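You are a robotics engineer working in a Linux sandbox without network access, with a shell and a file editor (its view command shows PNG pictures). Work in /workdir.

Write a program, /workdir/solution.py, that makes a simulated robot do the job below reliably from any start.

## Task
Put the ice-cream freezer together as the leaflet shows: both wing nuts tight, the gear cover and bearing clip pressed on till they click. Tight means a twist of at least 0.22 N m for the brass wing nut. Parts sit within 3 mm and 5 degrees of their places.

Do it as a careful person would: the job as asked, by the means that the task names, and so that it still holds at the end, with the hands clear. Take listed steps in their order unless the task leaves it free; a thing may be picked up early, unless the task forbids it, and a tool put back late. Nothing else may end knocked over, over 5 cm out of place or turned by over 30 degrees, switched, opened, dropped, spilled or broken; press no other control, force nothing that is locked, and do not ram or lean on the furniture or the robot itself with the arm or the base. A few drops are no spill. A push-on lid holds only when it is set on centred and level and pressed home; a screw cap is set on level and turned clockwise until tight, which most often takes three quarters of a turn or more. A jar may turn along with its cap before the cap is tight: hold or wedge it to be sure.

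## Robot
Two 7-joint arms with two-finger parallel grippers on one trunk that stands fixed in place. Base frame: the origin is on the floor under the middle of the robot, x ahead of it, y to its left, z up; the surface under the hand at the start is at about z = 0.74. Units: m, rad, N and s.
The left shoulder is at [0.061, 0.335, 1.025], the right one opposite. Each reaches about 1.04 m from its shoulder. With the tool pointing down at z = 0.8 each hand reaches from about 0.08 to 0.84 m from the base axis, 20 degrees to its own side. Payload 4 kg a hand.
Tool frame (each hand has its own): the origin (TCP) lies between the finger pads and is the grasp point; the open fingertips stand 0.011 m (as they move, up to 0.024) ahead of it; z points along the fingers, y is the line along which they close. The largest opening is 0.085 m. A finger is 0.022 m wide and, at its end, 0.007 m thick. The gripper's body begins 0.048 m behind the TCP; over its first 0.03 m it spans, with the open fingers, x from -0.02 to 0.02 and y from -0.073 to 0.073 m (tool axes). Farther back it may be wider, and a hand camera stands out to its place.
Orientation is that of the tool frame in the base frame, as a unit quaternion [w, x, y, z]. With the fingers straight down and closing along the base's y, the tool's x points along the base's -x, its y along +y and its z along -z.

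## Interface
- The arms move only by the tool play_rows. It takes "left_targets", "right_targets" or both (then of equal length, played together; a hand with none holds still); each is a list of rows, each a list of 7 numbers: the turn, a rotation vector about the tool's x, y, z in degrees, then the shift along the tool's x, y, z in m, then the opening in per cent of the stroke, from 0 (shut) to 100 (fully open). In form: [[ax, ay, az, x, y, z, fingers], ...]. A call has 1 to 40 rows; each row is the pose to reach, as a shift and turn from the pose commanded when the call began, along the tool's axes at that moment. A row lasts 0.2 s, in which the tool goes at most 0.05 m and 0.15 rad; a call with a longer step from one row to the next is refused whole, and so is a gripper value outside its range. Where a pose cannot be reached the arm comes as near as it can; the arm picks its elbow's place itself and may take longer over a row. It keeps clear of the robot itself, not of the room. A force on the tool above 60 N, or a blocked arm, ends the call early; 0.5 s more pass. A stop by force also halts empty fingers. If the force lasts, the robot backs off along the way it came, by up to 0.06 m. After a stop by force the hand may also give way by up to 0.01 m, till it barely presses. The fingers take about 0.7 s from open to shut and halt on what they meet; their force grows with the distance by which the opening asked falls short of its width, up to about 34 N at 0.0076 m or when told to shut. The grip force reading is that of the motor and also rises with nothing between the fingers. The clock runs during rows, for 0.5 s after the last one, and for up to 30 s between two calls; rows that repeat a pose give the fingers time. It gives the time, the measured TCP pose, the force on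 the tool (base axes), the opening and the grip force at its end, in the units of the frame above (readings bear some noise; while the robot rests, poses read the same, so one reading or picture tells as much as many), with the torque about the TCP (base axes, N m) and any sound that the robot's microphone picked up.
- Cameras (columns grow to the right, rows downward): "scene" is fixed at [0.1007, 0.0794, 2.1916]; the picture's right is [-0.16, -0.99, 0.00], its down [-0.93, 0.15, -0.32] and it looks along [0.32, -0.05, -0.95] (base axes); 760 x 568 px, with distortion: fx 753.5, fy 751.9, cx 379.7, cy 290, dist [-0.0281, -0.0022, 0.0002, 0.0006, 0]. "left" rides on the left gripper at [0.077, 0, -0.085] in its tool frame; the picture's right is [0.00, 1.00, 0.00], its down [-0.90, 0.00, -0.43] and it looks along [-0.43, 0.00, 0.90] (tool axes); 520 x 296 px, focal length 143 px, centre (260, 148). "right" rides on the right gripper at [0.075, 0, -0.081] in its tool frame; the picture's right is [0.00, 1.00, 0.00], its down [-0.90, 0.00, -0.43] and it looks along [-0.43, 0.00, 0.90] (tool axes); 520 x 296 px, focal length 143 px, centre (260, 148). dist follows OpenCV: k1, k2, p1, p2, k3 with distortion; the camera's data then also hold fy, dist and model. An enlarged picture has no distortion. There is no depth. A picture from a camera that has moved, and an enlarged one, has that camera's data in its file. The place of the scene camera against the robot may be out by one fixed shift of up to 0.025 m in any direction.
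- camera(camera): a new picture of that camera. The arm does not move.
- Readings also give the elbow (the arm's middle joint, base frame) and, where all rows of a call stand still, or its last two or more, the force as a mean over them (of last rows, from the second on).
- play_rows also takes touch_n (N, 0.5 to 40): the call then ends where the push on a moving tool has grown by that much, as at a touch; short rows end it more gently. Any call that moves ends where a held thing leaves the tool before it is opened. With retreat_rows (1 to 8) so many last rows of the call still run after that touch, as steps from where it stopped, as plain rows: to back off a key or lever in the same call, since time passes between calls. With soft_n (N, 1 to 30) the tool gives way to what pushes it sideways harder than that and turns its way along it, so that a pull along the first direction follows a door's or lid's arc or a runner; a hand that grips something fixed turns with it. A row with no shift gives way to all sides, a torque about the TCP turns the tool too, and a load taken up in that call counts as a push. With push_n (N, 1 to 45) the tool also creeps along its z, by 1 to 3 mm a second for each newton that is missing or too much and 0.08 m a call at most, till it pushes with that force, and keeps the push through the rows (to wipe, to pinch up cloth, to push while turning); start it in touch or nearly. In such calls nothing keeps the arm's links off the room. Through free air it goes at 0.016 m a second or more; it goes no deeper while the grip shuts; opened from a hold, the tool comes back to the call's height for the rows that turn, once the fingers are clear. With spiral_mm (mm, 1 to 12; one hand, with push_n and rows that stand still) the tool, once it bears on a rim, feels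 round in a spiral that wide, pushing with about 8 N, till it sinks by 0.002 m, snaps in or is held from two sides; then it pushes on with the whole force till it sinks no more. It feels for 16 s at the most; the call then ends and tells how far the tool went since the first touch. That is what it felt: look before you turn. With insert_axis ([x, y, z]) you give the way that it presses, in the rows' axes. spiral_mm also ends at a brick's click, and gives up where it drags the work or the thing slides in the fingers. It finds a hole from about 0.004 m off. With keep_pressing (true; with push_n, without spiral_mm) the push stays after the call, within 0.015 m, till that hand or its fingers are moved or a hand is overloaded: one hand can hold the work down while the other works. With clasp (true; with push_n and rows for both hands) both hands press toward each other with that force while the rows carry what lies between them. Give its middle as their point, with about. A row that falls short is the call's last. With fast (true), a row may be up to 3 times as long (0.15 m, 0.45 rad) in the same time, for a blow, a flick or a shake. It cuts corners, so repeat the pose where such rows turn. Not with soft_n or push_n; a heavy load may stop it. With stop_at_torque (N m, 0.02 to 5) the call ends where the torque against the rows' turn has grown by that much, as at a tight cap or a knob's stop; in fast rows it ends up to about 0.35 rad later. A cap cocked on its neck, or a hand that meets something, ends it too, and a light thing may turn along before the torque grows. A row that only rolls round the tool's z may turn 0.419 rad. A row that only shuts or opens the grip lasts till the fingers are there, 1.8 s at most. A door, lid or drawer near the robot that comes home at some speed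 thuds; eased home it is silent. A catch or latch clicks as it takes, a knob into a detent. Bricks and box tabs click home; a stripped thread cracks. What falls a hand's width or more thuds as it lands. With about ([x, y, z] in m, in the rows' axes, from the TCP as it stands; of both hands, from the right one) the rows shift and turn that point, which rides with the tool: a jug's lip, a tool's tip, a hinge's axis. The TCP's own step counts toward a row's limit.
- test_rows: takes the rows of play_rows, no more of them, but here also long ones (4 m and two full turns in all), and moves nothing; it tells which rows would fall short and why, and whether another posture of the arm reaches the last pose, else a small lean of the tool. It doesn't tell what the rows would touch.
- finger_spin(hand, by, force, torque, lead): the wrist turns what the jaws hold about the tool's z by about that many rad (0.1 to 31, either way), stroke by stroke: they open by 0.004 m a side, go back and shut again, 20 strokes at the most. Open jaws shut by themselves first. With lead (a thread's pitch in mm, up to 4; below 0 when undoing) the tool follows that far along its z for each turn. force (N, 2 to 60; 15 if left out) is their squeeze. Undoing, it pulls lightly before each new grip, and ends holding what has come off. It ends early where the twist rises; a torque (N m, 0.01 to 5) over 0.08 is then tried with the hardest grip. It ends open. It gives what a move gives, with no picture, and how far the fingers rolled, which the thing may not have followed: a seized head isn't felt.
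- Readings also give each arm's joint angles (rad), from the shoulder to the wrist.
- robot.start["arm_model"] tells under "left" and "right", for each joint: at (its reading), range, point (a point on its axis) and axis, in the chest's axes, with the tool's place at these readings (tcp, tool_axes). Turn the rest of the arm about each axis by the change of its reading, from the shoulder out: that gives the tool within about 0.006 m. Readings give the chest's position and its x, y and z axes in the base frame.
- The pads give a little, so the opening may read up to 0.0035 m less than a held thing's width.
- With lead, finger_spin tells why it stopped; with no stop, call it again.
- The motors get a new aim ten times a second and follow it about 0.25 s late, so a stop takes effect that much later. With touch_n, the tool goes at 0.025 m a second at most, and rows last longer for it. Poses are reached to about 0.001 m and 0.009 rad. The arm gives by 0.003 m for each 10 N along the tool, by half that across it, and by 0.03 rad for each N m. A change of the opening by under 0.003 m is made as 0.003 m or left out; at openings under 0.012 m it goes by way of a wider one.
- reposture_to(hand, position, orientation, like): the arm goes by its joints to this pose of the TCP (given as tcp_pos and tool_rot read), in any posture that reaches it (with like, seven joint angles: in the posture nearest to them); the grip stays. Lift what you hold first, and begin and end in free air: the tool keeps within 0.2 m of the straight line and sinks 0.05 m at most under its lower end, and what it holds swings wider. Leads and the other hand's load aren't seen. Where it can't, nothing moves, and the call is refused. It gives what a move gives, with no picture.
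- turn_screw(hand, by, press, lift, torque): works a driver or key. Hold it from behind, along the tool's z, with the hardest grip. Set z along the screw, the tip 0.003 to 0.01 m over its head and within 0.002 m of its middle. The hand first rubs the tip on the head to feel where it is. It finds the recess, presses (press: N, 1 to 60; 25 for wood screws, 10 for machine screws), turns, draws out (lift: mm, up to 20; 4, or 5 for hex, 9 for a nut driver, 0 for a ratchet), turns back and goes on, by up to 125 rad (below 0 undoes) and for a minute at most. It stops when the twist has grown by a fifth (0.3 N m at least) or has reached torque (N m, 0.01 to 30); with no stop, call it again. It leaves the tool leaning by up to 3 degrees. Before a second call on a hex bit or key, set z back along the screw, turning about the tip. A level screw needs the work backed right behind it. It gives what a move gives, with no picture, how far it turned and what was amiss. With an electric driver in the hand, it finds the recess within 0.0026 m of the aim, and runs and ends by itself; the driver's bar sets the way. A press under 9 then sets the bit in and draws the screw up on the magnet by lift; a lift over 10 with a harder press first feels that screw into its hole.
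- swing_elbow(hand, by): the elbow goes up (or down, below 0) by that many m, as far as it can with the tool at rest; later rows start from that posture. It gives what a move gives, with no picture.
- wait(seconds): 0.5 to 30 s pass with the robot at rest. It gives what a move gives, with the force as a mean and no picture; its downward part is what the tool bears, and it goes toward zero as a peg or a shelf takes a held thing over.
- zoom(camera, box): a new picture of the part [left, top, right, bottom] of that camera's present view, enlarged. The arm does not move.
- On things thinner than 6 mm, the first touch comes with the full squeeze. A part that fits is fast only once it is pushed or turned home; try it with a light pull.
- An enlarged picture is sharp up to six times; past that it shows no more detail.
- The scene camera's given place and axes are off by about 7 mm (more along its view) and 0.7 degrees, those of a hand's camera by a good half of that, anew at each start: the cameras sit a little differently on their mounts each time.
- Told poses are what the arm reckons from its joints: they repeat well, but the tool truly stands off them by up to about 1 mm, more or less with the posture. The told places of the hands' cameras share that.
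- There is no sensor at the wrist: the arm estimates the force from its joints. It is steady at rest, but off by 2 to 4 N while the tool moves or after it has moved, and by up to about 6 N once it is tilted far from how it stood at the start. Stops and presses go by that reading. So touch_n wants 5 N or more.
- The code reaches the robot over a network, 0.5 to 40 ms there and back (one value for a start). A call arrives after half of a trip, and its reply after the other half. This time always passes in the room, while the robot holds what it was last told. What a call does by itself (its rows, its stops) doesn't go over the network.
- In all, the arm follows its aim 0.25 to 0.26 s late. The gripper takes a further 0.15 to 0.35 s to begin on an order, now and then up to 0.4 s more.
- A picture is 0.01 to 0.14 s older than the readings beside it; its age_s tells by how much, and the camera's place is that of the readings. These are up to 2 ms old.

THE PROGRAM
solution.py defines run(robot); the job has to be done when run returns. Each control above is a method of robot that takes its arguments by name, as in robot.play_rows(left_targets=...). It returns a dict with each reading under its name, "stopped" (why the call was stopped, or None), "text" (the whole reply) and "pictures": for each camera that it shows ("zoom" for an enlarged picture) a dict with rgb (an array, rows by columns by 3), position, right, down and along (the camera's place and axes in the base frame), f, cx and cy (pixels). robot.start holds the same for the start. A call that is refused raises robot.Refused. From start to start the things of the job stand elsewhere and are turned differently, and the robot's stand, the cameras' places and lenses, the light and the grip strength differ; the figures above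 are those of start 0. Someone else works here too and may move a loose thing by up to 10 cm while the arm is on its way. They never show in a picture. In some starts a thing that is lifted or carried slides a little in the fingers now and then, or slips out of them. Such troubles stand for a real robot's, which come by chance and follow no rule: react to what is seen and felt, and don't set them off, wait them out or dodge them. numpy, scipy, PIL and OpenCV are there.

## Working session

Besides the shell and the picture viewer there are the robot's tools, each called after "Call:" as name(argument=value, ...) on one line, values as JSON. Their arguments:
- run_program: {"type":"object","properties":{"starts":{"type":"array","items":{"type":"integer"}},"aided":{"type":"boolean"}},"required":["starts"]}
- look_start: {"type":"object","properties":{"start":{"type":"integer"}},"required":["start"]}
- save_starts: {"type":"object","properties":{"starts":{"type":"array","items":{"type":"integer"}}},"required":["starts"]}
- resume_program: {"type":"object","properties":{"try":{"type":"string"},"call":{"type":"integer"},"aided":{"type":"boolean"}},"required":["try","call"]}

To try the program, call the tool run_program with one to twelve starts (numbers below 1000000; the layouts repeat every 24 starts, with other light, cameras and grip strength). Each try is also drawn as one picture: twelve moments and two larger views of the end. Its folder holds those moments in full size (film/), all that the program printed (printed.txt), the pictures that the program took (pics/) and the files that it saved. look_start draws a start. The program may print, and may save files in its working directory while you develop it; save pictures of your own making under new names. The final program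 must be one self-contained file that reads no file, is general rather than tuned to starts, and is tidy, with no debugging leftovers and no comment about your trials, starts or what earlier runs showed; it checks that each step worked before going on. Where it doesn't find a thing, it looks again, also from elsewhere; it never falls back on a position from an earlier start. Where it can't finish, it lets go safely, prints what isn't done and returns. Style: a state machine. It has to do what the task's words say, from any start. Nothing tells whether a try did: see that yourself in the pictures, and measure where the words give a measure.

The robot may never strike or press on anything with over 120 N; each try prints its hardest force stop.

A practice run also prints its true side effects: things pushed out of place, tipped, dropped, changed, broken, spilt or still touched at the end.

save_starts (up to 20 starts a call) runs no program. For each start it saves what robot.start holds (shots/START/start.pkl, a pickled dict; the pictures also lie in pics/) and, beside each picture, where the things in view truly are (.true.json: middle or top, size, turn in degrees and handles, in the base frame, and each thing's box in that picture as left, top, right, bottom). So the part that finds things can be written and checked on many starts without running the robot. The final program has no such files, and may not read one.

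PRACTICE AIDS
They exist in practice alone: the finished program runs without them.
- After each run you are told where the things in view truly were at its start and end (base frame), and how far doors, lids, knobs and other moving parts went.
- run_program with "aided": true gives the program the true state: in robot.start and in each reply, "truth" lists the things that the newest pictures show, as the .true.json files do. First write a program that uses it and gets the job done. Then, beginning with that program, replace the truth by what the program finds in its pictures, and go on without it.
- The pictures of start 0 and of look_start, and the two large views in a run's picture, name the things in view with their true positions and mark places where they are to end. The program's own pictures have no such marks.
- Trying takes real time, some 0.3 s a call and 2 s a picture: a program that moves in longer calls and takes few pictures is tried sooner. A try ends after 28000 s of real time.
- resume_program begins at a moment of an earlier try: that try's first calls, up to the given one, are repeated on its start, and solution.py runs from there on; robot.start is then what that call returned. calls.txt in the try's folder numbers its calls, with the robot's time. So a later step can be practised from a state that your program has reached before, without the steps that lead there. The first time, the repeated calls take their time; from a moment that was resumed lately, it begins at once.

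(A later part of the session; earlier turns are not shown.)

```bash
cd /workdir && cat src/e_search.py src/f_plan.py
```

```text
# ------------------------------------------------------------------------------------------------------------ search

# The hues of each material, in shade and in glare: log(red / green) and log(blue / green), less those of the table.
HUES = [("table", (0, 0)), ("steel", (0.14, 0.2)), ("blue", (-0.3, 0.6)), ("wood", (0.42, -0.25)), ("wood", (0.24, -0.07)),
        ("brass", (0.2, -0.6)), ("red", (1.0, 0.1))]
MATERIALS = ["table", "steel", "blue", "wood", "brass", "red", "black"]
FOUND = 0.43                    # the share of its edges that a thing must show in the overview
CELL = 2.0
MAP_X, MAP_Y = np.arange(330, 980, CELL), np.arange(-680, 760, CELL)


def draw_hull(image, pixels, value):
    cv2.fillConvexPoly(image, cv2.convexHull(np.clip(np.round(pixels), -9999, 9999).astype(np.int32)), value)


def materials_in(view):
    """For each pixel, which of the materials it may show."""
    tones = np.log(cv2.GaussianBlur(view.rgb.astype(np.float32), (0, 0), 0.8) + 8)
    tones = np.dstack([tones[..., 0] - tones[..., 1], tones[..., 2] - tones[..., 1], tones[..., 1]])
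    green = (tones[..., 0] < -0.01) & (tones[..., 1] < -0.08) & (tones[..., 1] > -0.45)
    tones -= np.median(tones[green], axis=0) if green.any() else 0
    nearest = np.argmin([norm(tones[..., :2] - np.float32(hue), axis=2) for _, hue in HUES], axis=0)
    shown = {name: np.array([name == other for other, _ in HUES])[nearest] for name in MATERIALS}
    shown["black"] = shown["steel"] & (tones[..., 2] < -0.45)
    return np.dstack([shown[name] for name in MATERIALS]).astype(np.float32)


def template(things, level):
    """How things look from above, with a margin of table: offsets in cells, heights, materials and weights."""
    half = 110
    heights, materials = np.zeros((2, 2 * half + 1, 2 * half + 1), np.float32)
    clouds = [(apply(inv(level) @ thing.pose @ solid.at, solid.skin()), solid.colour)
              for thing in things for solid in thing.shape.solids]
    for cloud, colour in sorted(clouds, key=lambda pair: pair[0][:, 2].max()):
        draw_hull(heights, cloud[:, 1::-1] / CELL + half, cloud[:, 2].max())
        draw_hull(materials, cloud[:, 1::-1] / CELL + half, MATERIALS.index(colour))
    distance, nearest = distance_transform_edt(heights == 0, return_indices=True)
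    cells = np.argwhere((distance == 0) | (distance > 1) & (distance < 4.5))
    materials = materials[tuple(cells.T)].astype(int)
    shares = np.sqrt(np.bincount(materials))
    shares[0] = shares[1:].sum()
    weights = (shares / shares.sum())[materials] / np.bincount(materials)[materials]
    return cells - half, 8 * np.round(heights[tuple(nearest)][tuple(cells.T)] / 8), materials, weights


class Search:
    """Finds parts on the table: the pictures are laid over each other at the heights of a part's top faces."""

    def __init__(self, views, known):
        self.views, self.known = views, []
        self.materials = [materials_in(view) for view in views]
        self.open = [np.ones(view.rgb.shape[:2], np.float32) for view in views]
        for view, mask in zip(views, self.open):
            for solid in hand_shape(round(view.width)).solids:
                draw_hull(mask, view.project(apply(view.tool @ solid.at, solid.corners)), 0)
        for thing in known:
            self.add(thing)

    def add(self, thing):
        self.known.append(thing)
        for view, mask in zip(self.views, self.open):
            for solid in thing.shape.solids:
                draw_hull(mask, view.project(apply(thing.pose @ solid.at, solid.skin())), 0)

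    def layer(self, height, material):
        """A map of how surely the material is seen at that height over the table."""
        total = np.zeros((len(MAP_X), len(MAP_Y), 2), np.float32)
        cell_to_room = np.array([[0, CELL, MAP_X[0]], [CELL, 0, MAP_Y[0]], [0, 0, TABLE + height], [0, 0, 1]])
        for view, materials, mask in zip(self.views, self.materials, self.open):
            lens = np.array([[view.focal, 0, view.centre[0]], [0, view.focal, view.centre[1]], [0, 0, 1]])
            x, y, z = view.camera[:3, 3]
            steep = np.outer(*(np.exp(-(offset / (z - TABLE - height) / 0.35) ** 2) for offset in (MAP_X - x, MAP_Y - y)))
            total += steep[..., None] * cv2.warpPerspective(
                np.dstack([materials[..., material] * mask, mask]), lens @ inv(view.camera)[:3] @ cell_to_room,
                total.shape[1::-1], flags=cv2.INTER_LINEAR | cv2.WARP_INVERSE_MAP)
        return total[..., 0] / (total[..., 1] + 0.002)

    def likely_places(self, thing, riders, count=5):
        """The best matches for a thing and what rides on it, as pairs of score and pose."""
        cells, heights, materials, weights = template([thing, *riders], thing.pose @ inv(thing.rest))
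        layers = {key: self.layer(*key) for key in set(zip(heights, materials))}
        symmetry = 1 if any(rider.kind is FRAME for rider in riders) else thing.kind.symmetry
        yaws = np.arange(0, 360 / symmetry, np.clip(300 / thing.shape.size, 4, 15)) if symmetry else [0]
        half, scores = int(norm(cells, axis=1).max()) + 1, []
        for yaw in yaws:
            spots = np.round(cells @ pose(yaw=yaw)[:2, :2].T).astype(int) + half
            inner = outer = 0
            for (height, material), layer in layers.items():
                chosen = (heights == height) & (materials == material)
                kernel = np.zeros((2 * half + 1, 2 * half + 1), np.float32)
                np.add.at(kernel, tuple(spots[chosen].T), 2 * weights[chosen])
                match = cv2.filter2D(layer, -1, kernel, borderType=cv2.BORDER_CONSTANT)
                inner, outer = (inner + match, outer) if material else (inner, outer + match)
            scores.append(inner * outer)
        best, turn, places = np.max(scores, axis=0), np.argmax(scores, axis=0), []
        for _ in range(count):
            i, j = np.unravel_index(best.argmax(), best.shape)
            places.append((best[i, j], pose(MAP_X[i], MAP_Y[j], TABLE, yaw=yaws[turn[i, j]]) @ thing.rest))
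            cv2.circle(best, (int(j), int(i)), max(10, half // 2), 0, -1)
        return places

    def best_views(self, thing):
        shown = {view: view.shows(thing.points[::20], [other for other in self.known if other is not thing]).mean()
                 for view in self.views}
        seeing = [view for view in self.views if shown[view] > 0.6 * max(shown.values())]
        return sorted(seeing, key=lambda view: norm(view.camera[:2, 3] - thing.middle[:2]))[:3]

    def refit(self, thing, riders=()):
        return best_fit(thing, [thing.pose], self.best_views(thing), [*self.known, *riders], FLAT, COARSE[1:-1])

    def locate(self, thing, riders=()):
        """Moves the thing to its best match on the table and gives its share; zero if no match is good enough."""
        places, (best, share, found) = self.likely_places(thing, riders), (0.3, 0.0, thing.pose)
        for offsets in ((0,), (-7, 7)):
            for (score, where), x, y in product(places, offsets, offsets):
                thing.pose = shifted(where, x, y)
                if 0.8 * np.sqrt(score) > best and (seen := self.refit(thing, riders)) > max(FOUND, best / np.sqrt(score)):
                    best, share, found = seen * np.sqrt(score), seen, thing.pose
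            if share:
                break
        thing.pose = found
        return share


# ---------------------------------------------------------------------------------------------------------- planning

@dataclass(eq=False)
class Plan:
    arm: Arm
    grip: Grip
    hold: np.ndarray            # the tool's pose in the part's frame
    place: np.ndarray = None    # where the part goes
    cost: float = 0.0


def ways_to_hold(part):
    """Every grip with every heading and lean: the grips, the tool's poses in the part's frame, and their costs."""
    choices, frame = (FALLEN_GRIPS, inv(part.rest)) if part.fallen else (part.kind.grips, np.eye(4))
    ways = []
    for grip, lean in product(choices, range(-45, 46, 5)):
        if abs(lean) <= grip.lean:
            aside = -np.clip(lean / 5, -grip.toe, grip.toe)
            leaned = pose(aside, z=11 * np.sin(np.radians(abs(lean))), pitch=lean) @ DOWN @ pose(z=-11 - advance(grip.width))
            cost = grip.cost + abs(lean) / (10 if lean < 0 else 5)
            ways += [(grip, frame @ pose(*grip.tips, yaw=heading) @ leaned, cost) for heading in grip.headings]
    grips, holds, costs = zip(*ways)
    return grips, np.array(holds), np.array(costs)


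class Room:
    """The things as a cloud of points, to tell how much room a hand has among them."""

    def __init__(self, things, exact):
        clouds = [thing.points for thing in things]
        self.points = np.concatenate(clouds)
        self.slack = np.concatenate([np.full(len(cloud), 0.0 if thing in exact else 4.0)
                                     for thing, cloud in zip(things, clouds)])
        self.loose = self.slack > 0

    def cost(self, tool, grip):
        """For the hand coming straight down to this pose: infinite if it touches, small if it has room to spare."""
        hand = hand_shape(grip.width + grip.play, grip.width, True)
        if apply(tool, hand.points)[:, 2].min() < TABLE + 1:
            return np.inf
        near = norm(self.points[:, :2] - tool[:2, 3], axis=1) < 130 + 250 * norm(tool[:2, 2])
        points, slack, loose, least = self.points[near], self.slack[near], self.loose[near], 12.0
        for rise in (0, 10, 22, 36, 55, 80):
            above = points[:, 2] > tool[2, 3] + rise - 45
            gaps = hand.gap(apply(inv(shifted(tool, z=rise)), points[above])) - slack[above]
            if gaps.min(initial=1) < 0.5:
                return np.inf
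            least = gaps[loose[above]].min(initial=least)
        return (12 - least) / 6


def raised(poses, height):
    return pose(z=height) @ poses


def slid(where, change):
    return shifted(where, *change[:2]) @ pose(yaw=change[2])


def over_stud(tub_pose, x):
    """The upright tool over the nut on the stud at x."""
    return pose(*apply(tub_pose, (x, 0, NUT_ON + 60))) @ DOWN


@dataclass
class Planner:
    arms: list
    things: list
    tried: list = ()            # the tool's poses at grasps that have come to nothing

    def move(self, part, places, entry):
        """The best way for one hand to take the part and bring it to one of the places, or None."""
        grips, holds, costs = ways_to_hold(part)
        picks, puts = part.pose @ holds, np.array(places)[None] @ holds[:, None]
        for tool in self.tried:
            costs = costs + 3 * (np.abs(picks - tool) < (0.4, 0.4, 0.4, 15)).all((1, 2))
        totals = np.array([(costs + arm.strain(picks) / 2 + arm.strain(raised(picks, 25)) / 2)[:, None]
                           + arm.strain(puts) / 2 + arm.strain(raised(puts, entry + 6)) for arm in self.arms])
        fixed = [thing for thing in self.things if thing.done or thing is part.anchor]
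        pick_room = Room(self.things, fixed + [part] if part.anchor else [part])
        put_room = Room([thing for thing in self.things if thing is not part], fixed)
        pick_cost = lru_cache(None)(lambda way: pick_room.cost(picks[way], grips[way]))
        best, weighed = None, 0
        for index in np.argsort(totals, axis=None):
            arm, way, place = np.unravel_index(index, totals.shape)
            cost = totals[arm, way, place]
            if cost >= (best.cost if best else np.inf) or weighed > 300:
                break
            cost += pick_cost(way)
            if cost < (best.cost if best else np.inf):
                cost, weighed = cost + put_room.cost(puts[way, place], grips[way]), weighed + 1
                if cost < (best.cost if best else np.inf):
                    best = Plan(self.arms[arm], grips[way], holds[way], places[place], cost)
        return best

    def relocation(self, part, ground, suits):
        """A way to put the part down near the robot, at a free spot within the ground that `suits` accepts; or None."""
        cloud = np.concatenate([thing.points for thing in self.things if thing is not part])[::3]
        level = part.pose @ inv(part.rest)
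        radius = norm(part.points[:, :2] - level[:2, 3], axis=1).max()
        border, spots = ConvexHull(ground).equations, []
        for x, y in product(range(430, 760, 30), range(-480, 481, 30)):
            distance = norm(cloud[:, :2] - (x, y), axis=1)
            free = min(distance.min() - radius, distance[cloud[:, 2] > TABLE + 60].min() - 70)
            if free > 15 and -(border @ (x, y, 1)).max() > min(radius + 15, 60):
                spots.append((abs(y) + x - 3 * min(free, 50), x, y))
        home, plan = part.pose, None
        for _, x, y in sorted(spots)[:25]:
            plan = self.move(part, [pose(x, y, TABLE, yaw=a) @ part.rest for a in ALL_ROUND], 20)
            if plan:
                part.pose = plan.place
                plan = plan if suits() else None
                part.pose = home
            if plan:
                break
        return plan

    def stretch(self, tool):
        return min(arm.stretch(tool) for arm in self.arms)

    def studs_in_reach(self, tub_pose, spare):
        return all(self.stretch(over_stud(tub_pose, x)) < REACH - spare for x in (STUD, -STUD))

    def hems_in(self, tub_pose):
        """Whether a tub standing there keeps the hands from a part that lies beside it."""
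        beside = [part for part in self.things
                  if part.kind.grips and not (part.done or part.anchor) and norm((part.pose - tub_pose)[:2, 3]) < 200]
        return not all(Planner(self.arms, [Thing(TUB, tub_pose), part]).move(part, [part.pose], 20) for part in beside)

    def shift(self, tub):
        """The smallest slide and turn of the tub that gives the hands room and lets them reach both studs, or None."""
        others = [thing for thing in self.things if not thing.done]
        cloud, room, loose = np.concatenate([thing.points for thing in others]), Room(self.things, [tub]), Room(others, [])
        cloud = cloud[norm(cloud[:, :2] - tub.pose[:2, 3], axis=1) < 260]
        grips, holds, costs = ways_to_hold(tub)
        shifts = []
        for change in product(range(0, -121, -15), range(-60, 61, 15), range(-90, 91, 15)):
            goal = slid(tub.pose, change)
            if self.studs_in_reach(goal, 12):
                clip = self.stretch(over_stud(goal @ pose(yaw=90), BEARING))
                shifts.append((np.hypot(*change[:2]) / 25 + abs(change[2]) / 30 + max(clip - 700, 0) / 25, change))
        for _, change in sorted(shifts):
            path = np.array([slid(tub.pose, np.multiply(change, share)) for share in np.linspace(0, 1, 9)])
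            gaps = [tub.shape.gap(apply(inv(where), cloud)).min(initial=99) for where in path]
            if min(gaps) < min(10, gaps[0]) or self.hems_in(path[-1]):
                continue
            totals = np.array([3 * costs + arm.strain(raised(path[None] @ holds[:, None], 30)).max(1) for arm in self.arms])
            for index in np.argsort(totals, axis=None)[:20]:
                arm, way = np.unravel_index(index, totals.shape)
                if totals[arm, way] + room.cost(tub.pose @ holds[way], grips[way]) + max(
                        loose.cost(where @ holds[way], grips[way]) for where in path[2::2]) < np.inf:
                    return Plan(self.arms[arm], grips[way], holds[way], path[-1])
        return None
```

```bash
cd /workdir && sed -n 1,330p src/g_job.py
```

```text
# ----------------------------------------------------------------------------------------------------------- the job

TOUCH = 7.0                             # N: the push that counts as a touch
HEAVY = 8.0                             # N: more than any part weighs
SEEN = 0.42                             # the share of its edges that a thing must show in a close picture
IN_HAND = (1, 0.3, 2, 0.5, 3, 0.5)      # how a part can slide between the fingers, in the tool frame
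SURE = 0.5                              # the same before a part is put on it, and once it is in place
TIGHT = 0.33                            # N m: what a nut must be measured to bear
MOST_TROUBLES = 8                       # in one step
LOOKOUTS = ((510, 450), (770, 450), (770, 270), (770, 90), (630, 30), (510, 90), (510, 270))
PARTS = (STAND, FRAME, LID, CAN, DASHER, CRANK, COVER, SCRAPER, GEAR, SPACER, CLIP, NUT)    # in the order of the search


class Job:
    """The state machine. Each state is a method that does one thing, checks it, and returns the next state."""

    def __init__(self, robot):
        self.robot = robot
        self.arms = [Arm(robot, "left"), Arm(robot, "right")]
        self.things, self.tried = [], []
        self.todo = [(step, places) for step in STEPS for places in step.places]
        self.ground = []            # places where things have stood, and which are therefore on the table
        self.finger_views = {}
        self.calibrated = False
        self.arm, self.part, self.plan = self.arms[0], None, None
        self.place = None           # where the part goes, in its base's frame; None if it is only moved aside
        self.origin = None          # where it can be put back, and on what
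        self.troubles = self.surveys = self.attempts = 0

    def run(self):
        state = self.wake
        while state:
            try:
                state = state()
            except (Trouble, ValueError, self.robot.Refused) as trouble:
                print(f"Trouble: {trouble}")
                self.troubles += 1
                state = self.recover if self.troubles <= MOST_TROUBLES else self.give_up

    # what the states share

    def find(self, kind):
        for thing in self.things:
            if thing.kind is kind:
                return thing
        raise Trouble(f"the {kind.name} was not found")

    def loose(self, kind):
        return [thing for thing in self.things if thing.kind is kind and not thing.done]

    def other(self, arm):
        return self.arms[1 - self.arms.index(arm)]

    @property
    def step(self):
        return self.todo[0][0]

    @property
    def base(self):
        return self.find(self.step.base)

    def safe_height(self, arm, tool):
        """The height at which the tool, turned like this, and its load pass over everything."""
        top = max([TABLE + 175] + [thing.points[:, 2].max() for thing in self.things if thing is not arm.load])
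        hang = 25.0 if arm.load is None else -(apply(arm.load.local, arm.load.shape.points) @ tool[2, :3]).min()
        return top + 20 + max(hang, 25.0)

    def travel(self, arm, goal, opening=None):
        """Goes to the goal with the other arm out of the way, unless that one is offering a part."""
        if self.other(arm).load is None:
            self.park(self.other(arm))
        self.arm = arm
        self.go(arm, goal, opening)

    def go(self, arm, goal, opening=None):
        """Goes up, across and down."""
        if norm((arm.pose - goal)[:3, 3]) < 2 and norm(turn_of(inv(arm.pose) @ goal)) < 1 and opening is None:
            return
        height = max(self.safe_height(arm, arm.pose), self.safe_height(arm, goal))
        corners = [shifted(end, z=height - end[2, 3]) for end in (arm.pose, goal) if end[2, 3] < height - 1]
        arm.move(*corners, goal, opening=opening)

    def park(self, arm):
        if norm(arm.pose - arm.parking) > 10:
            self.go(arm, arm.parking)

    def ease(self, arm):
        """Lifts the hand clear and parks it with the arm in an easy posture."""
        rise = self.safe_height(arm, arm.pose) + 50 - arm.pose[2, 3]
        if rise > 0:
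            arm.play(arm.line(arm.pose, shifted(arm.pose, z=rise), 20))
        arm.unwind(arm.parking)

    def look_down_on(self, point, size, turned_like, higher=0.0):
        """Looks at the point and its surroundings from above, past the hand and its load."""
        arm = self.arm
        around = [apply(pose(*point, yaw=a), (radius, 0, 0)) for a in range(0, 360, 45) for radius in (size / 3, size / 7)]
        self.travel(arm, arm.viewpoint(np.array([point, *around]), turned_like, self.safe_height(arm, turned_like) + higher))
        return arm.look(point, size)

    def see_tub(self, turned_like):
        """Finds the tub anew, since work on it may push it about."""
        tub = self.find(TUB)
        known, views = tub.pose, [self.look_down_on(apply(tub.pose, (0, 0, 125)), 270, turned_like, 15)]
        for offsets, enough in (((0,), 0.6), ((0, -12, 12), 0.5)):
            if best_fit(tub, [shifted(known, x, y) for x, y in product(offsets, offsets)], views, self.things, ROUND) > enough:
                return self.see_turn(views, 21)
        tub.pose = known
        raise Trouble("the tub is not where it was")

    def see_turn(self, views, most):
        """Finds how the tub is turned, up to so far from what is known. Leaves it as it is if the studs do not show."""
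        tub, built = self.find(TUB), [thing.kind for thing in self.things if thing.done]
        known, tub.shape = tub.pose, BRIDGE if FRAME in built else POSTS if built.count(SPACER) == 2 else EARS
        share = best_fit(tub, turned(known, range(-most, most + 1, 7)), views, self.things, (1, 1, 0, 0, 0, 4), COARSE[1:])
        tub.shape, tub.pose = TUB.shape, pose(*known[:3, 3], yaw=yaw_of(tub.pose if share > 0.52 else known))

    def height(self, goal):
        return self.arm.pose[2, 3] - goal[2, 3]

    def lower(self, goal, height, step):
        """Lowers the tool to that height above the goal, unless it meets something. Gives the height left."""
        for _ in range(4):
            before = self.height(goal)
            self.arm.glide(shifted(goal, z=height), step, touch_n=TOUCH)
            if self.height(goal) < height + 1.2 or before - self.height(goal) < 1:
                break
        return self.height(goal)

    def sink(self, seat, entries):
        """Lowers the held part to its seat, easing it in wherever it catches. Tells whether it got there."""
        arm = self.arm
        arm.heard, carrying = "", arm.force[2]
        for entry in (*entries, 0):
            for height, step in ((entry + 9, 5), (entry + 4, 2.5), (entry - 4, 1.5)):
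                if self.height(seat) > height + 1 and self.lower(seat, height, step) > height + 1.5:
                    break
            past = max(entry - 2.6, 2)
            if self.height(seat) > entry + 3 and not self.attempts:
                return False
            if self.height(seat) > past:
                arm.bear_down(12, self.height(seat) - past)
            if entry and (self.height(seat) > past or self.height(seat) > 3 and arm.force[2] > carrying + 6):
                arm.feel_round()
            if self.height(seat) > past + 1:
                return False
        return True

    def follow_slide(self):
        """Looks at the held part, and takes account of it if it has clearly slid or swung between the fingers."""
        arm, part = self.arm, self.part
        held, pads = part.pose, arm.pose @ pose(z=advance(arm.grip.width) + 3)
        views = [arm.look(part.middle, 2.2 * part.shape.size)]
        freedom, swings = (IN_HAND[:4] + (0, 0), (0,)) if part.kind is CLIP else (IN_HAND, (0, -7, 7, -15, 15))
        unmoved = fit(part, views, self.things, np.multiply(freedom, 0.05), FINE[2:], pads)
        guesses = [shifted(pads @ pose(pitch=swing) @ inv(pads) @ held, z=-drop)
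                   for drop, swing in product((0, 3, 6, 10, 15), swings)]
        clearly = 0.03 if self.attempts else 0.09
        if best_fit(part, guesses, views, self.things, freedom, FINE[1:], pads) < max(unmoved + clearly, SEEN):
            part.pose = held

    def let_go(self, anchor):
        arm, part = self.arm, self.part
        part.ride_on(anchor)
        arm.release()
        arm.move(shifted(arm.pose, z=max(30.0, part.points[:, 2].max() + 40 - arm.pose[2, 3])), step=20)

    # finding things

    def wake(self):
        """Moves the hands aside and finds, from its own fingers, how each camera sits."""
        for arm in self.arms:
            with suppress(self.robot.Refused):
                arm.unwind(arm.parking)
            self.park(arm)
        for arm in self.arms:
            arm.set_fingers(45)
            view, results = arm.look(apply(arm.pose, (0, 0, -3)), 60), []
            for offset in product((-6, 0, 6), repeat=3):
                arm.mount = rigid(arm.told_mount, CAMERA + offset)
                results.append((fit_mount(arm, [view], (2.5, 1.5, 1, 0.6, 0.4, 0.25)), arm.mount))
            share, arm.mount = max(results, key=lambda result: result[0])
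            if share < 0.5:
                raise Trouble(f"the {arm.side} camera does not show the fingers")
            self.finger_views[arm] = [view]
        return self.survey

    def survey(self):
        """Looks over the whole table for every part that is not yet in place, and again from other spots if one lacks."""
        views = []
        for _ in range(2):
            dx, dy = ((0, 0), (50, -60), (-40, 60))[self.surveys % 3]
            self.surveys += 1
            for arm, (x, y) in product(self.arms, LOOKOUTS):
                spot = np.array([x + dx, arm.sign * (y + dy), TABLE])
                self.travel(arm, arm.over(spot, pose(pitch=-20 if x > 600 else 0) @ DOWN, 1100), STROKE)
                views.append(arm.look(spot, 340))
            search = Search(views, [])
            self.find_tub(search)
            self.find_parts(search)
            if len(self.things) > sum(kind.count for kind in PARTS):
                break
        self.ground += [point[:2] for thing in self.things for point in thing.points if point[2] < TABLE + 2]
        return self.choose if self.calibrated else self.calibrate

    def find_tub(self, search):
        built = [thing for thing in self.things if thing.done]
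        if not built:
            tub = Thing(TUB, pose(z=TABLE))
            if not search.locate(tub):
                raise Trouble("the tub was not found")
            tub.pose = pose(*tub.pose[:3, 3], yaw=wrap(yaw_of(tub.pose) + 45, 180) - 45)
            tub.done, built = True, [tub]
            self.things.append(tub)
        else:
            tub, yaw = built[0], yaw_of(built[0].pose)
            if search.refit(tub, built[1:]) < 0.55 and not search.locate(tub, built[1:]):
                raise Trouble("the tub was not found again")
            tub.pose = pose(*tub.pose[:3, 3], yaw=yaw + wrap(yaw_of(tub.pose) - yaw, 180))
            self.see_turn(search.best_views(tub), 42)
        for thing in built:
            search.add(thing)

    def find_parts(self, search):
        """Looks for each part on the table, on the stand, and on the freezer if it was last there."""
        for kind in PARTS:
            perched = [thing for thing in self.loose(kind) if isinstance(thing.anchor, Thing) and thing.anchor.done]
            if kind is SCRAPER:
                perched += [Thing(kind, stand.pose @ at, stand) for stand in search.known if stand.kind is STAND
                            for at in ON_STAND]
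            for _ in range(kind.count - sum(thing.kind is kind for thing in search.known)):
                shares = {thing: search.refit(thing) for thing in perched if thing not in search.known}
                if max(shares.values(), default=0) < 0.6:
                    for fall in kind.falls if kind is SCRAPER else (None,):
                        thing = Thing(kind, pose(z=TABLE) @ (kind.rest if fall is None else fall), fall=fall)
                        shares[thing] = search.locate(thing)
                if max(shares.values()) > FOUND:
                    search.add(max(shares, key=shares.get))
        self.things = search.known

    def calibrate(self):
        """Refines the cameras' mounts by looking at the tub with the wrist turned three ways."""
        tub = self.find(TUB)
        for arm in self.arms[::-1]:
            views, first = [], arm.mount
            for turn in (-120, 0, 120):
                self.travel(arm, pose(*tub.pose[:2, 3], 1010, yaw=arm.bearing(tub.pose @ DOWN) + turn) @ DOWN)
                views.append(arm.look(apply(tub.pose, (0, 0, 120)), 250))
            best_fit(tub, turned(tub.pose, (0, -10, 10)), views, (), FLAT, COARSE[:4])
            if fit_mount(arm, self.finger_views[arm], COARSE, tub, views) < 0.55:
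                arm.mount = first
                raise Trouble("the tub is not where it was")
        self.calibrated = True
        return self.choose

    # deciding

    def choose(self):
        """Picks the next thing to move, and the way to hold it."""
        if not self.todo:
            return self.finish
        planner = Planner([arm for arm in self.arms if arm.load is None], self.things, self.tried)
        for arm in planner.arms:
            if arm.cramped:
                self.ease(arm)
        if not self.choose_tub(planner):
            if self.choose_nut():
                return self.run_down
            if not self.choose_early(planner):
                self.choose_part(planner)
        if self.plan is None:
            raise Trouble(f"there is no way to take the {self.part.kind.name}")
        self.tried.append(self.part.pose @ self.plan.hold)
        self.attempts = 0
        return self.approach

    def choose_part(self, planner):
        step, base = self.step, self.base
        parts, entries = self.loose(step.kind), [entry for entry in self.todo if entry[0] is step]
        if not parts:
            raise Trouble(f"the {step.kind.name} was not found")
        if all(part.fallen for part in parts):
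            self.part, self.plan, self.place = parts[0], planner.move(parts[0], [parts[0].pose], 20), None
            return
        parts = [part for part in parts if part.anchor in self.arms] or [part for part in parts if not part.fallen]

        def direct(part, places):
            return planner.move(part, [base.pose @ place for place in places], step.entries[0])

        plans = {(i, j): direct(part, entry[1]) for i, part in enumerate(parts) for j, entry in enumerate(entries)}
        costs = {pair: plan.cost if plan else 100 for pair, plan in plans.items()}
        i, j = min(plans, key=lambda pair: 1.01 * costs[pair] + costs.get((1 - pair[0], 1 - pair[1]), 0))
        self.todo.insert(0, self.todo.pop(j))
        self.part, self.plan = parts[i], plans[i, j]
        self.place = inv(base.pose) @ self.plan.place if self.plan else None
        if self.plan is None and step.kind is not SCRAPER:
            self.plan = planner.relocation(self.part, self.ground, lambda: direct(self.part, entries[j][1]))

    def choose_nut(self):
        """Picks a nut that already sits on a stud but is not yet tight."""
        for nut, (index, (step, places)) in product(self.things, enumerate(self.todo[:2])):
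            if nut.kind is step.kind is NUT and norm((self.find(TUB).pose @ places[0] - nut.pose)[:3, 3]) < 14:
                self.part, self.place = nut, places[0]
                self.todo.insert(0, self.todo.pop(index))
                nut.ride_on(self.base)
                nut.local[:2, 3] = self.place[:2, 3]
                return True
        return False

    def choose_tub(self, planner):
        """Picks the tub, to slide it a little, if it stands too far away or too close to a part."""
        tub = self.find(TUB)
        if self.step.kind not in (CAN, FRAME, NUT) or planner.studs_in_reach(tub.pose, 4) and not planner.hems_in(tub.pose):
            return False
        self.part, self.plan, self.place = tub, planner.shift(tub), None
        return self.plan is not None

    def choose_early(self, planner):
        """Picks a later part that would be hard to get at under the frame and the crank, to move it aside now."""
        if self.step.kind is not FRAME:
            return False
        frame = Thing(FRAME, self.base.pose @ self.todo[0][1][0])
        crank = Thing(CRANK, frame.pose @ STEPS[-3].places[0][0] @ STEPS[-3].rests[0])
        frame.done = crank.done = True
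        later = Planner(self.arms, [thing for thing in self.things if thing.kind not in (FRAME, CRANK)] + [frame, crank])
        for step in STEPS[-2:]:
            for part in self.loose(step.kind):
                def direct():
```

```bash
cd /workdir && sed -n 330,630p src/g_job.py; cat dev/hook.py
```

```text
                def direct():
                    return later.move(part, [frame.pose @ place for place in step.places[0]], step.entries[0])
                if not direct() and (plan := planner.relocation(part, self.ground, direct)):
                    self.part, self.plan, self.place = part, plan, None
                    return True
        return False

    # taking a part

    def approach(self):
        """Brings the hand over the part, and looks until two pictures agree on where it lies."""
        arm, part, grip = self.plan.arm, self.part, self.plan.grip
        rise = max(30.0, part.points[:, 2].max() + 40 - (part.pose @ self.plan.hold)[2, 3])
        self.travel(arm, shifted(part.pose @ self.plan.hold, z=rise), grip.width + grip.play)
        arm.grip = grip
        for look in range(4):
            before = part.pose
            turns = (0, -15, 15, -30, 30) if look == 0 and part.kind in (SCRAPER, GEAR, NUT, CLIP) else (0,)
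            guesses = [before @ inv(part.rest) @ pose(yaw=a) @ part.rest for a in turns]
            if best_fit(part, guesses, [arm.look(part.middle, 2.4 * part.shape.size)], self.things,
                        FLAT if part.kind.symmetry else ROUND) < SEEN:
                break
            if look and norm((part.pose - before)[:3, 3]) < 1:
                return self.grasp
            arm.move(shifted(part.pose @ self.plan.hold, z=rise - 6))
        raise Trouble(f"the {part.kind.name} is not where it was")

    def grasp(self):
        arm, part, giver = self.arm, self.part, self.other(self.arm)
        pick = part.pose @ self.plan.hold
        if self.lower(pick, 8, 5) > 10 or self.lower(pick, 0, 3) > 2.5:
            raise Trouble(f"the fingers met something on their way down to the {part.kind.name}")
        arm.set_fingers(0)
        if abs(arm.width - arm.grip.width) > 3.2:
            raise Trouble(f"the fingers did not close on the {part.kind.name}")
        if part.kind is TUB:
            return self.slide_tub
        self.origin = part.pose, part.anchor
        part.ride_on(arm)
        arm.load = part
        if giver.load is part:
            giver.release()
            giver.play([giver.pose @ pose(z=-170)] * 2)
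            giver.unwind(giver.parking)
            stand = self.find(STAND)
            self.origin = min((stand.pose @ at for at in ON_STAND), key=lambda peg: arm.strain(peg @ self.plan.hold)), stand
        fit(part, [arm.look(part.middle, 2.2 * part.shape.size)], self.things,
            FLAT if part.kind.symmetry and part.kind is not GEAR else ROUND)
        return self.lift

    def lift(self):
        arm, part = self.arm, self.part
        upright = arm.pose
        if part.kind is SCRAPER and not part.fallen:
            upright = pose(*part.pose[:3, 3], yaw=yaw_of(part.pose)) @ inv(part.local)
        resting = min(arm.force[2], 0)
        arm.move(shifted(upright, z=2), shifted(upright, z=7), step=10)
        if resting - arm.force[2] > HEAVY:
            arm.move(upright)
            self.let_go(self.origin[1])
            raise Trouble(f"the {part.kind.name} is caught on something")
        arm.move(shifted(upright, z=25), step=10)
        if part.fallen:
            return self.hand_over
        return self.set_down if self.place is None else self.aim

    def hand_over(self):
        """Turns a fallen part upright in the air, and offers it to the other hand."""
        arm, part = self.arm, self.part
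        self.park(arm)
        self.follow_slide()
        hold = inv(part.local)
        turn = -90 * arm.sign - np.degrees(np.arctan2(hold[1, 2], hold[0, 2]))
        arm.unwind(pose(470, -60 * arm.sign, 1080, yaw=turn) @ rigid(hold[:3, :3], 0))
        arm.cramped, part.fallen, part.rest = True, False, part.kind.rest
        return self.choose

    def slide_tub(self):
        """Eases the tub off the table by its wall, and slides it to where both studs are within reach."""
        arm, tub = self.arm, self.part
        hold = inv(tub.pose) @ arm.pose
        change = (*(self.plan.place - tub.pose)[:2, 3], wrap(yaw_of(self.plan.place) - yaw_of(tub.pose)))
        path = [slid(tub.pose, np.multiply(change, share)) @ hold for share in np.linspace(0, 1, 30)]
        arm.play([shifted(tool, z=5) for tool in path] + path[-1:] * 2)
        tub.pose = arm.pose @ inv(hold)
        tub.pose = pose(*tub.pose[:2, 3], TABLE, yaw=yaw_of(tub.pose))
        arm.release()
        self.see_tub(arm.pose)
        return self.choose

    # putting it down

    def aim(self):
        """Looks at the tub, and from straight above at what takes the part."""
        step, base = self.step, self.base
        seat = base.pose @ self.place @ inv(self.part.local)
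        self.see_tub(seat)
        views = [self.look_down_on(apply(base.pose, spot), step.window, seat)
                 for spot in step.spots or [(*self.place[:2, 3], 175)]]
        guesses = [base.pose @ pose(yaw=a) for a in ((0, -18, 18, -36, 36) if base.kind is DASHER else (0,))]
        freedom = (3, 3, 0, 0, 0, 4 if step.spots and base.kind is not CAN else 0)
        if best_fit(base, guesses, views, self.things, freedom, COARSE[2:]) < SURE:
            raise Trouble(f"the {base.kind.name} is not where it was")
        return self.insert

    def insert(self):
        arm, step, part = self.arm, self.step, self.part
        place = self.base.pose @ self.place
        self.travel(arm, shifted(place @ inv(part.local), z=step.entries[0] + 18))
        self.follow_slide()
        seat = place @ inv(part.local)
        arm.move(shifted(seat, z=step.entries[0] + 12))
        if self.sink(seat, step.entries):
            return self.release
        self.attempts += 1
        if self.attempts == 3:
            raise Trouble(f"the {part.kind.name} does not go in")
        arm.move(shifted(arm.pose, z=step.entries[0] + 12 - self.height(seat)), step=10)
        return self.aim

    def set_down(self):
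        """Puts the part down on the table, at the planned spot."""
        part = self.part
        self.lay(self.plan.place, None)
        if best_fit(part, [part.pose], [self.arm.look(part.middle, 2.4 * part.shape.size)], self.things) < SEEN:
            raise Trouble(f"the {part.kind.name} is not where it was put down")
        return self.choose

    def put_back(self):
        self.lay(*self.origin)
        return self.survey

    def lay(self, where, anchor):
        arm, part = self.arm, self.part
        self.travel(arm, shifted(where @ inv(part.local), z=35))
        self.attempts += 1
        self.follow_slide()
        seat = where @ inv(part.local)
        arm.move(shifted(seat, z=28))
        self.sink(seat, (17,) if anchor else ())
        part.pose = where
        self.let_go(anchor)

    def release(self):
        self.let_go(self.base)
        self.part.rest = np.eye(4)
        return self.run_down if self.step.kind is NUT else self.check

    def press(self):
        """Presses the part home with the lowest spot of the fingertips, until it clicks."""
        arm, part = self.arm, self.part
        top = apply(part.pose, (0, 0, part.shape.points[:, 2].max()))
        tool = arm.within_reach(pose(*top, yaw=yaw_of(self.plan.place @ self.plan.hold)) @ DOWN @ pose(z=-11 - advance(0)))
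        lowest = np.clip(-tool[2, :2] / 0.07, -1, 1) * (9.5, 6)
        tool = rigid(tool[:3, :3], top) @ pose(*-lowest, -11 - advance(0))
        self.travel(arm, shifted(tool, z=20), 0)
        self.lower(tool, 9, 5)
        self.lower(tool, -10, 1.5)
        arm.bear_down(42, 10)
        arm.play([shifted(arm.pose, z=rise) for rise in (0, 5, 15, 25, 25)])
        if "snap" not in arm.heard:
            raise Trouble(f"the {part.kind.name} does not click home")
        return self.tick_off

    # the wing nuts

    def see_nut(self, turn=0.0):
        """Fits the nut on its stud, after the fingers have turned it by so much. Gives how far it has lagged behind."""
        nut = self.part
        expected = nut.pose @ pose(z=-PITCH * turn / 360, yaw=-turn)
        nut.screwed += turn
        if best_fit(nut, turned(expected, range(0, 180, 20)), [self.arm.look(nut.middle, 60)], self.things,
                    (1.5, 1.5, 1.5, 0, 0, 15), COARSE[3:]) < 0.62:
            nut.pose = expected
            raise Trouble("the wing nut is not where its stud was")
        lag = wrap(yaw_of(nut.pose) - yaw_of(expected) - 70, 180) + 70 if turn else 0
        nut.screwed -= lag
        return lag

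    def behind_wings(self, angle, opening):
        """Sets the fingers round the nut, that far behind its wings. Gives how far the wrist can turn from there."""
        arm, nut = self.arm, self.part
        bearing = arm.bearing(nut.pose @ DOWN)
        turn = wrap(yaw_of(nut.pose) + 90 + angle - bearing - 40, 180) + 40
        tool = pose(*nut.pose[:3, 3], yaw=bearing + turn) @ pose(z=12.5) @ DOWN @ pose(z=-11 - advance(opening))
        arm.roll(arm.coordinates(arm.pose)[3] - bearing - turn, 23)
        if self.lower(tool, 0, 3) > 2.5:
            raise Trouble("the fingers met something on their way down to the wing nut")
        arm.set_fingers(opening)
        return turn + 110

    def run_down(self):
        """Sweeps the wings round with half-closed fingers, and counts the turn until the nut is about to bear."""
        nut = self.part
        above = over_stud(self.base.pose, self.place[0, 3])
        arm = self.arm = min(self.arms, key=lambda arm: max(arm.stretch(above), REACH + (arm is not self.arm)))
        if self.troubles:
            self.see_tub(above)
        self.travel(arm, pose(*nut.pose[:3, 3]) @ pose(z=58) @ DOWN, 56)
        arm.grip, arm.cramped = NUT.grips[0], True
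        self.see_nut()
        while nut.screwed < FREE_TURN - 12:
            turn = min(self.behind_wings(50, 38) - 21, 184, FREE_TURN - nut.screwed)
            nut.done = True             # from now on it is fast on the tub
            arm.roll(turn + 21, 23, PITCH * turn / 360)
            arm.set_fingers(56)
            if self.see_nut(turn) > 25:
                break
        return self.tighten

    def tighten(self):
        """Turns the nut on in small steps, and measures the twist by how it falls when the fingers let go."""
        arm, nut = self.arm, self.part
        for attempt in range(8):
            self.behind_wings(75, 28)
            torques, turn = [], -37
            for step in [10] * 3 + [2] * 30:
                arm.roll(step, step)
                torques, turn = torques + [arm.torque], turn + step
                if arm.torque - np.percentile(torques, 35) > TIGHT + 0.08 + 0.015 * attempt:
                    break
            arm.set_fingers(56)
            borne = torques[-1] - arm.torque
            self.see_nut(max(turn, 0))
            if borne > TIGHT and nut.local[2, 3] < NUT_HOME + 2:
                nut.local = pose(*self.place[:2, 3], NUT_HOME, yaw=yaw_of(nut.local))
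                self.let_go(self.base)
                return self.tick_off
            if turn > 50 and nut.screwed < FREE_TURN - 12:
                return self.run_down
        raise Trouble("the wing nut does not get tight")

    # checking

    def check(self):
        """Looks whether the part sits in its place, and not higher or aside. One that does not is taken up again."""
        arm, part, step = self.arm, self.part, self.step
        part.pose = self.base.pose @ self.place @ step.rests[0]
        size = 2.4 * part.shape.size
        self.travel(arm, shifted(arm.pose, z=max(0, self.safe_height(arm, arm.pose) - arm.pose[2, 3])), 60)
        turned_like = arm.pose
        views = [arm.look(part.middle, size), self.look_down_on(part.middle, size, turned_like, 10)]
        self.see_tub(turned_like)
        place, freedom = self.base.pose @ self.place, (2, 2, 0, 25 * (step.kind is CRANK), 0, 4 * bool(step.kind.symmetry))
        shares, aside = [], (0, 0)
        for z in (10, 4.5, 0):
            guesses = [shifted(place @ rest, *xy, z) for rest in step.rests for xy in {(0, 0), aside}]
            shares.append(best_fit(part, guesses, views, self.things, freedom, COARSE[2:], place))
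            aside = tuple((part.pose - place)[:2, 3])
        if shares[-1] < max(SURE, max(shares) - 0.05) or norm(aside) > 4.5:
            raise Trouble(f"the {part.kind.name} is not in its place")
        if step.kind is FRAME:
            part.pose = place
        if step.kind is CAN:
            part.pose = pose(*part.pose[:3, 3], yaw=yaw_of(self.base.pose))
        return self.press if step.clicks and "snap" not in arm.heard else self.tick_off

    def tick_off(self):
        self.part.done = True
        self.todo.pop(0)
        self.troubles, self.tried = 0, []
        return self.choose

    def finish(self):
        for arm in self.arms:
            self.park(arm)
        print("The freezer is put together.")

    # when something has gone wrong

    def recover(self):
        """Gets the hands clear, puts back what they still hold, and starts again from a fresh look."""
        for arm in (self.arm, self.other(self.arm)):
            if arm.load is not None and not arm.holds:
                self.part.ride_on(None)
                if self.place is not None:      # it may have dropped into its place, so that is looked at too
                    self.part.anchor, self.part.local = self.base, self.place
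            if arm.grip and not arm.holds:
                arm.release()
            if arm.cramped or arm is self.arm and not arm.holds:
                self.ease(arm)
        for arm in self.arms:
            if arm.holds:
                self.arm = arm
                return self.put_back
        return self.survey if len(self.finger_views) == len(self.arms) else self.wake

    def give_up(self):
        """Lets go safely and says what is left undone."""
        with suppress(Trouble, ValueError, self.robot.Refused):
            if self.recover() == self.put_back:
                self.put_back()
                self.park(self.arm)
        print("Not done: " + ", ".join(step.kind.name for step, _ in self.todo))


def run(robot):
    Job(robot).run()


# ================= development hooks =================
import pickle, time, traceback, os
AIDED_SURVEY = True
LOG = open('log.txt', 'w', buffering=1); VIEWS = []; FITS = []; G = dict(truth=[], t=0, job=None, state='', n=0)
NAMES = {'wooden freezer tub': TUB, 'cream cylinder': CAN, 'dasher': DASHER, 'white scraper': SCRAPER, 'cylinder lid': LID, 'blue gear frame': FRAME,
         'black spacer': SPACER, 'brass crown gear': GEAR, 'freezer crank': CRANK, 'brass wing nut': NUT, 'blue gear cover': COVER, 'black bearing clip': CLIP}
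def L(*a): print(f"[{G['n']:3d} {G['t']:6.1f}]", *a, file=LOG)
def f1(v, n=1): return '(' + ' '.join(f'{x:.{n}f}' for x in np.ravel(v)) + ')'
def P6(T): return f1(np.r_[T[:3, 3], Rotation.from_matrix(T[:3, :3]).as_euler('ZYX', degrees=True)])
def true_pose(t):
    k = NAMES[t['name']]; c = np.array(t['centre']) * 1000; z = t['foot_top_z'][0] * 1000; yaw = t['yaw']
    if k is FRAME: return pose(*c[:2], z, yaw=yaw) @ pose(y=-37)
    if k is SCRAPER: return pose(*c, yaw=yaw, pitch=t['tilt']) @ pose(-6.2, z=46)
    if k is CRANK: return pose(*c[:2], 740, yaw=yaw - 68.6) @ pose(-29.4, 26.7) @ k.rest
    return pose(*c[:2], z, yaw=yaw)
def near_truth(th):
    c = [t for t in G['truth'] if NAMES.get(t['name']) is th.kind]
    return min(c, key=lambda t: norm(np.array(t['centre']) * 1000 - th.middle)) if c else None
def tstr(th):
    t = near_truth(th)
    return '' if t is None else f"TRUE {f1(true_pose(t)[:3, 3], 0)} yaw {t['yaw']:.0f} tilt {t['tilt']}"
class Spy:
    def __init__(s, r): s.r = r; s.start = r.start; s.Refused = r.Refused; G['truth'] = r.start.get('truth') or []
    def __getattr__(s, name):
        fn = getattr(s.r, name)
        def call(**k):
            G['n'] += 1
            r = fn(**k); G['t'] = r.get('time', G['t'])
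            if r.get('truth'): G['truth'] = r['truth']
            if name not in ('camera', 'zoom'):
                h = k.get('hand') or ('left' if 'left_targets' in k else 'right'); rows = k.get(h + '_targets', [])
                o = {a: (np.round(b, 2).tolist() if not isinstance(b, str) else b) for a, b in k.items() if 'targets' not in a and a != 'hand'}
                x = {a: b for a, b in r.items() if not (a.split('_')[0] in ('left', 'right') or a.startswith('chest') or 'joints allow' in a or a in ('text', 'time', 'truth', 'pictures', 'stopped', 'stops so far'))}
                q = r[h + '_tool_rot']; T = rigid(Rotation.from_quat(q[1:] + q[:1]).as_matrix(), 1000 * np.array(r[h + '_tcp_pos']))
                err = ''
                if rows and G.get('from') is not None:
                    w = G['from'] @ twist(np.r_[np.array(rows[-1][3:6]) * 1000, rows[-1][:3]]); err = 'e' + f1(np.r_[T[:3, 3] - w[:3, 3], turn_of(T @ inv(w))])
                L(' ', h[0], name if name != 'play_rows' else f'{len(rows)}r', o or '', P6(T @ DOWN), err, 'F' + f1(r[h + '_ft_force'], 0), f"Tz{r[h + '_ft_torque'][2]:.2f} w{1000 * r[h + '_grip_width']:.1f} J{np.degrees(r[h + '_joint angles'][5]):.0f},{np.degrees(r[h + '_joint angles'][6]):.0f},{1000 * r[h + '_elbow'][2]:.0f}", r['stopped'] or '', x or '')
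            return r
        return call
_read = Arm.read
def read(s, r): _read(s, r); G.setdefault('last', {})[s.side] = s.pose
Arm.read = read
_pr = Spy.__getattr__
def ga(s, name):
    c = _pr(s, name)
    def call(**k):
        G['from'] = G['last']['left' if 'left_targets' in k else 'right'] if name == 'play_rows' else None
        return c(**k)
    return call
Spy.__getattr__ = ga
_view_of = Arm.view_of
def view_of(s, p):
    v = _view_of(s, p); v.id = len(VIEWS)
    VIEWS.append(dict(rgb=v.rgb, f=p['f'], cx=p['cx'], cy=p['cy'], side=s.side, tool=v.tool, width=v.width, mount=s.mount, truth=G['truth'], state=G['state'], call=G['n'], told_mount=s.told_mount))
    return v
Arm.view_of = view_of
def snap(things): return [(t.kind.name, t.pose, t.rest, t.done) for t in things]
_fit = fit
def note(th, a, views, others, freedom, blurs, r):
    d = inv(a) @ th.pose
    FITS.append(dict(kind=th.kind.name, before=a, after=th.pose, rest=th.rest, views=[v.id for v in views], others=snap([o for o in others if o is not th]), freedom=freedom, blurs=blurs, share=r, state=G['state'], mounts={x.side: x.mount for x in G['job'].arms}))
    L(f'  FIT#{len(FITS) - 1}', th.kind.name, [v.id for v in views], f'share {r:.2f}', 'd' + f1(np.r_[d[:3, 3], turn_of(d)]), P6(th.pose), tstr(th))
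def fit(th, views, others, freedom=FLAT, blurs=FINE, about=None):
    a = th.pose; r = _fit(th, views, others, freedom, blurs, about)
    if not G.get('quiet'): note(th, a, views, others, freedom, blurs, r)
    return r
_best = best_fit
def best_fit(th, guesses, views, others, freedom=FLAT, blurs=COARSE, about=None):
    q = G.get('quiet'); G['quiet'] = True; a = th.pose if len(guesses) == 0 else guesses[0]; r = _best(th, guesses, views, others, freedom, blurs, about); G['quiet'] = q
    if not q: note(th, a, views, others, freedom, blurs, r)
    return r
_loc = Search.locate
def locate(s, th, riders=()):
    G['quiet'] = True; r = _loc(s, th, riders); G['quiet'] = False; keep = th.pose; L('  LOCATE', r); s.refit(th, riders); th.pose = keep
    return r
Search.locate = locate
_fm = fit_mount
def fit_mount(arm, fv, blurs, thing=None, views=()):
    r = _fm(arm, fv, blurs, thing, views)
    if thing: L('  MOUNT', arm.side, f'{r:.2f}', P6(inv(rigid(arm.told_mount, CAMERA)) @ arm.mount), P6(thing.pose), tstr(thing))
    return r
_sink = Job.sink
def sink(s, seat, entries):
    r = _sink(s, seat, entries); L('  SUNK', s.part.kind.name, r, f'{s.height(seat):.1f}', 'off', f1((s.arm.pose - seat)[:2, 3])); return r
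Job.sink = sink
_fs = Job.follow_slide
def follow_slide(s):
    a = s.part.pose; t0 = time.process_time(); _fs(s); d = inv(a) @ s.part.pose; t = near_truth(s.part)
    tr = '' if t is None else f"true {f1(true_pose(t)[:3, 3] - a[:3, 3], 0)} tilt {t['tilt']}"
    L('  SLIDE' if norm(d - np.eye(4)) > 1e-6 else '  held', s.part.kind.name, f1(np.r_[(s.part.pose - a)[:3, 3], turn_of(d)]), tr, f'cpu {time.process_time() - t0:.1f}')
Job.follow_slide = follow_slide
_sn = Job.see_nut
def see_nut(s, turn=0.0):
    r = _sn(s, turn); L('  NUT', f'turn {turn:.0f} lag {r:.0f} screwed {s.part.screwed:.0f}'); return r
Job.see_nut = see_nut
SNAPS = []
_print = print
def print(*a, **k):
    _print(*a, **k) if k or not str(a[0]).startswith('Trouble') else None
    if not k: L('!!', *a)
def dev_run(robot):
    job = G['job'] = Job(Spy(robot))
    for name in STATES:
        def wrapped(fn=getattr(job, name), name=name):
            G['state'] = name
            t0 = time.process_time()
            if name == 'choose': SNAPS.append(dict(call=G['n'], mounts={x.side: x.mount for x in job.arms}, todo=[(STEPS.index(a), [i for i, p in enumerate(a.places) if p is b][0]) for a, b in job.todo], things=[(*x, job.things.index(t.anchor) if t.anchor in job.things else None) for x, t in zip(snap(job.things), job.things)]))
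            L('==', name, job.todo[0][0].kind.name if job.todo else '')
            r = fn()
            if name == 'choose' and r == job.approach:
                L('  PLAN', job.plan.arm.side, 'reloc' * (job.place is None), job.part.kind.name, f'cost {job.plan.cost:.1f}', P6(job.part.pose @ job.plan.hold @ DOWN), '->', P6(job.plan.place @ job.plan.hold @ DOWN), f'cpu {time.process_time() - t0:.1f}')
            return r
        setattr(job, name, wrapped)
    try: job.run()
    except Exception: L(traceback.format_exc()); print(traceback.format_exc()[-700:])
    finally:
        pickle.dump(dict(views=VIEWS, fits=FITS, snaps=SNAPS, told={x.side: x.told_mount.tolist() for x in job.arms}, things=snap(job.things), mounts={x.side: x.mount for x in job.arms}), open('dev.pkl', 'wb'))
        print('left', len(job.todo), 't', G['t'])
run = dev_run
STATES = 'wake survey calibrate choose approach grasp lift hand_over slide_tub aim insert set_down put_back release press run_down tighten check tick_off finish recover give_up'.split()
```

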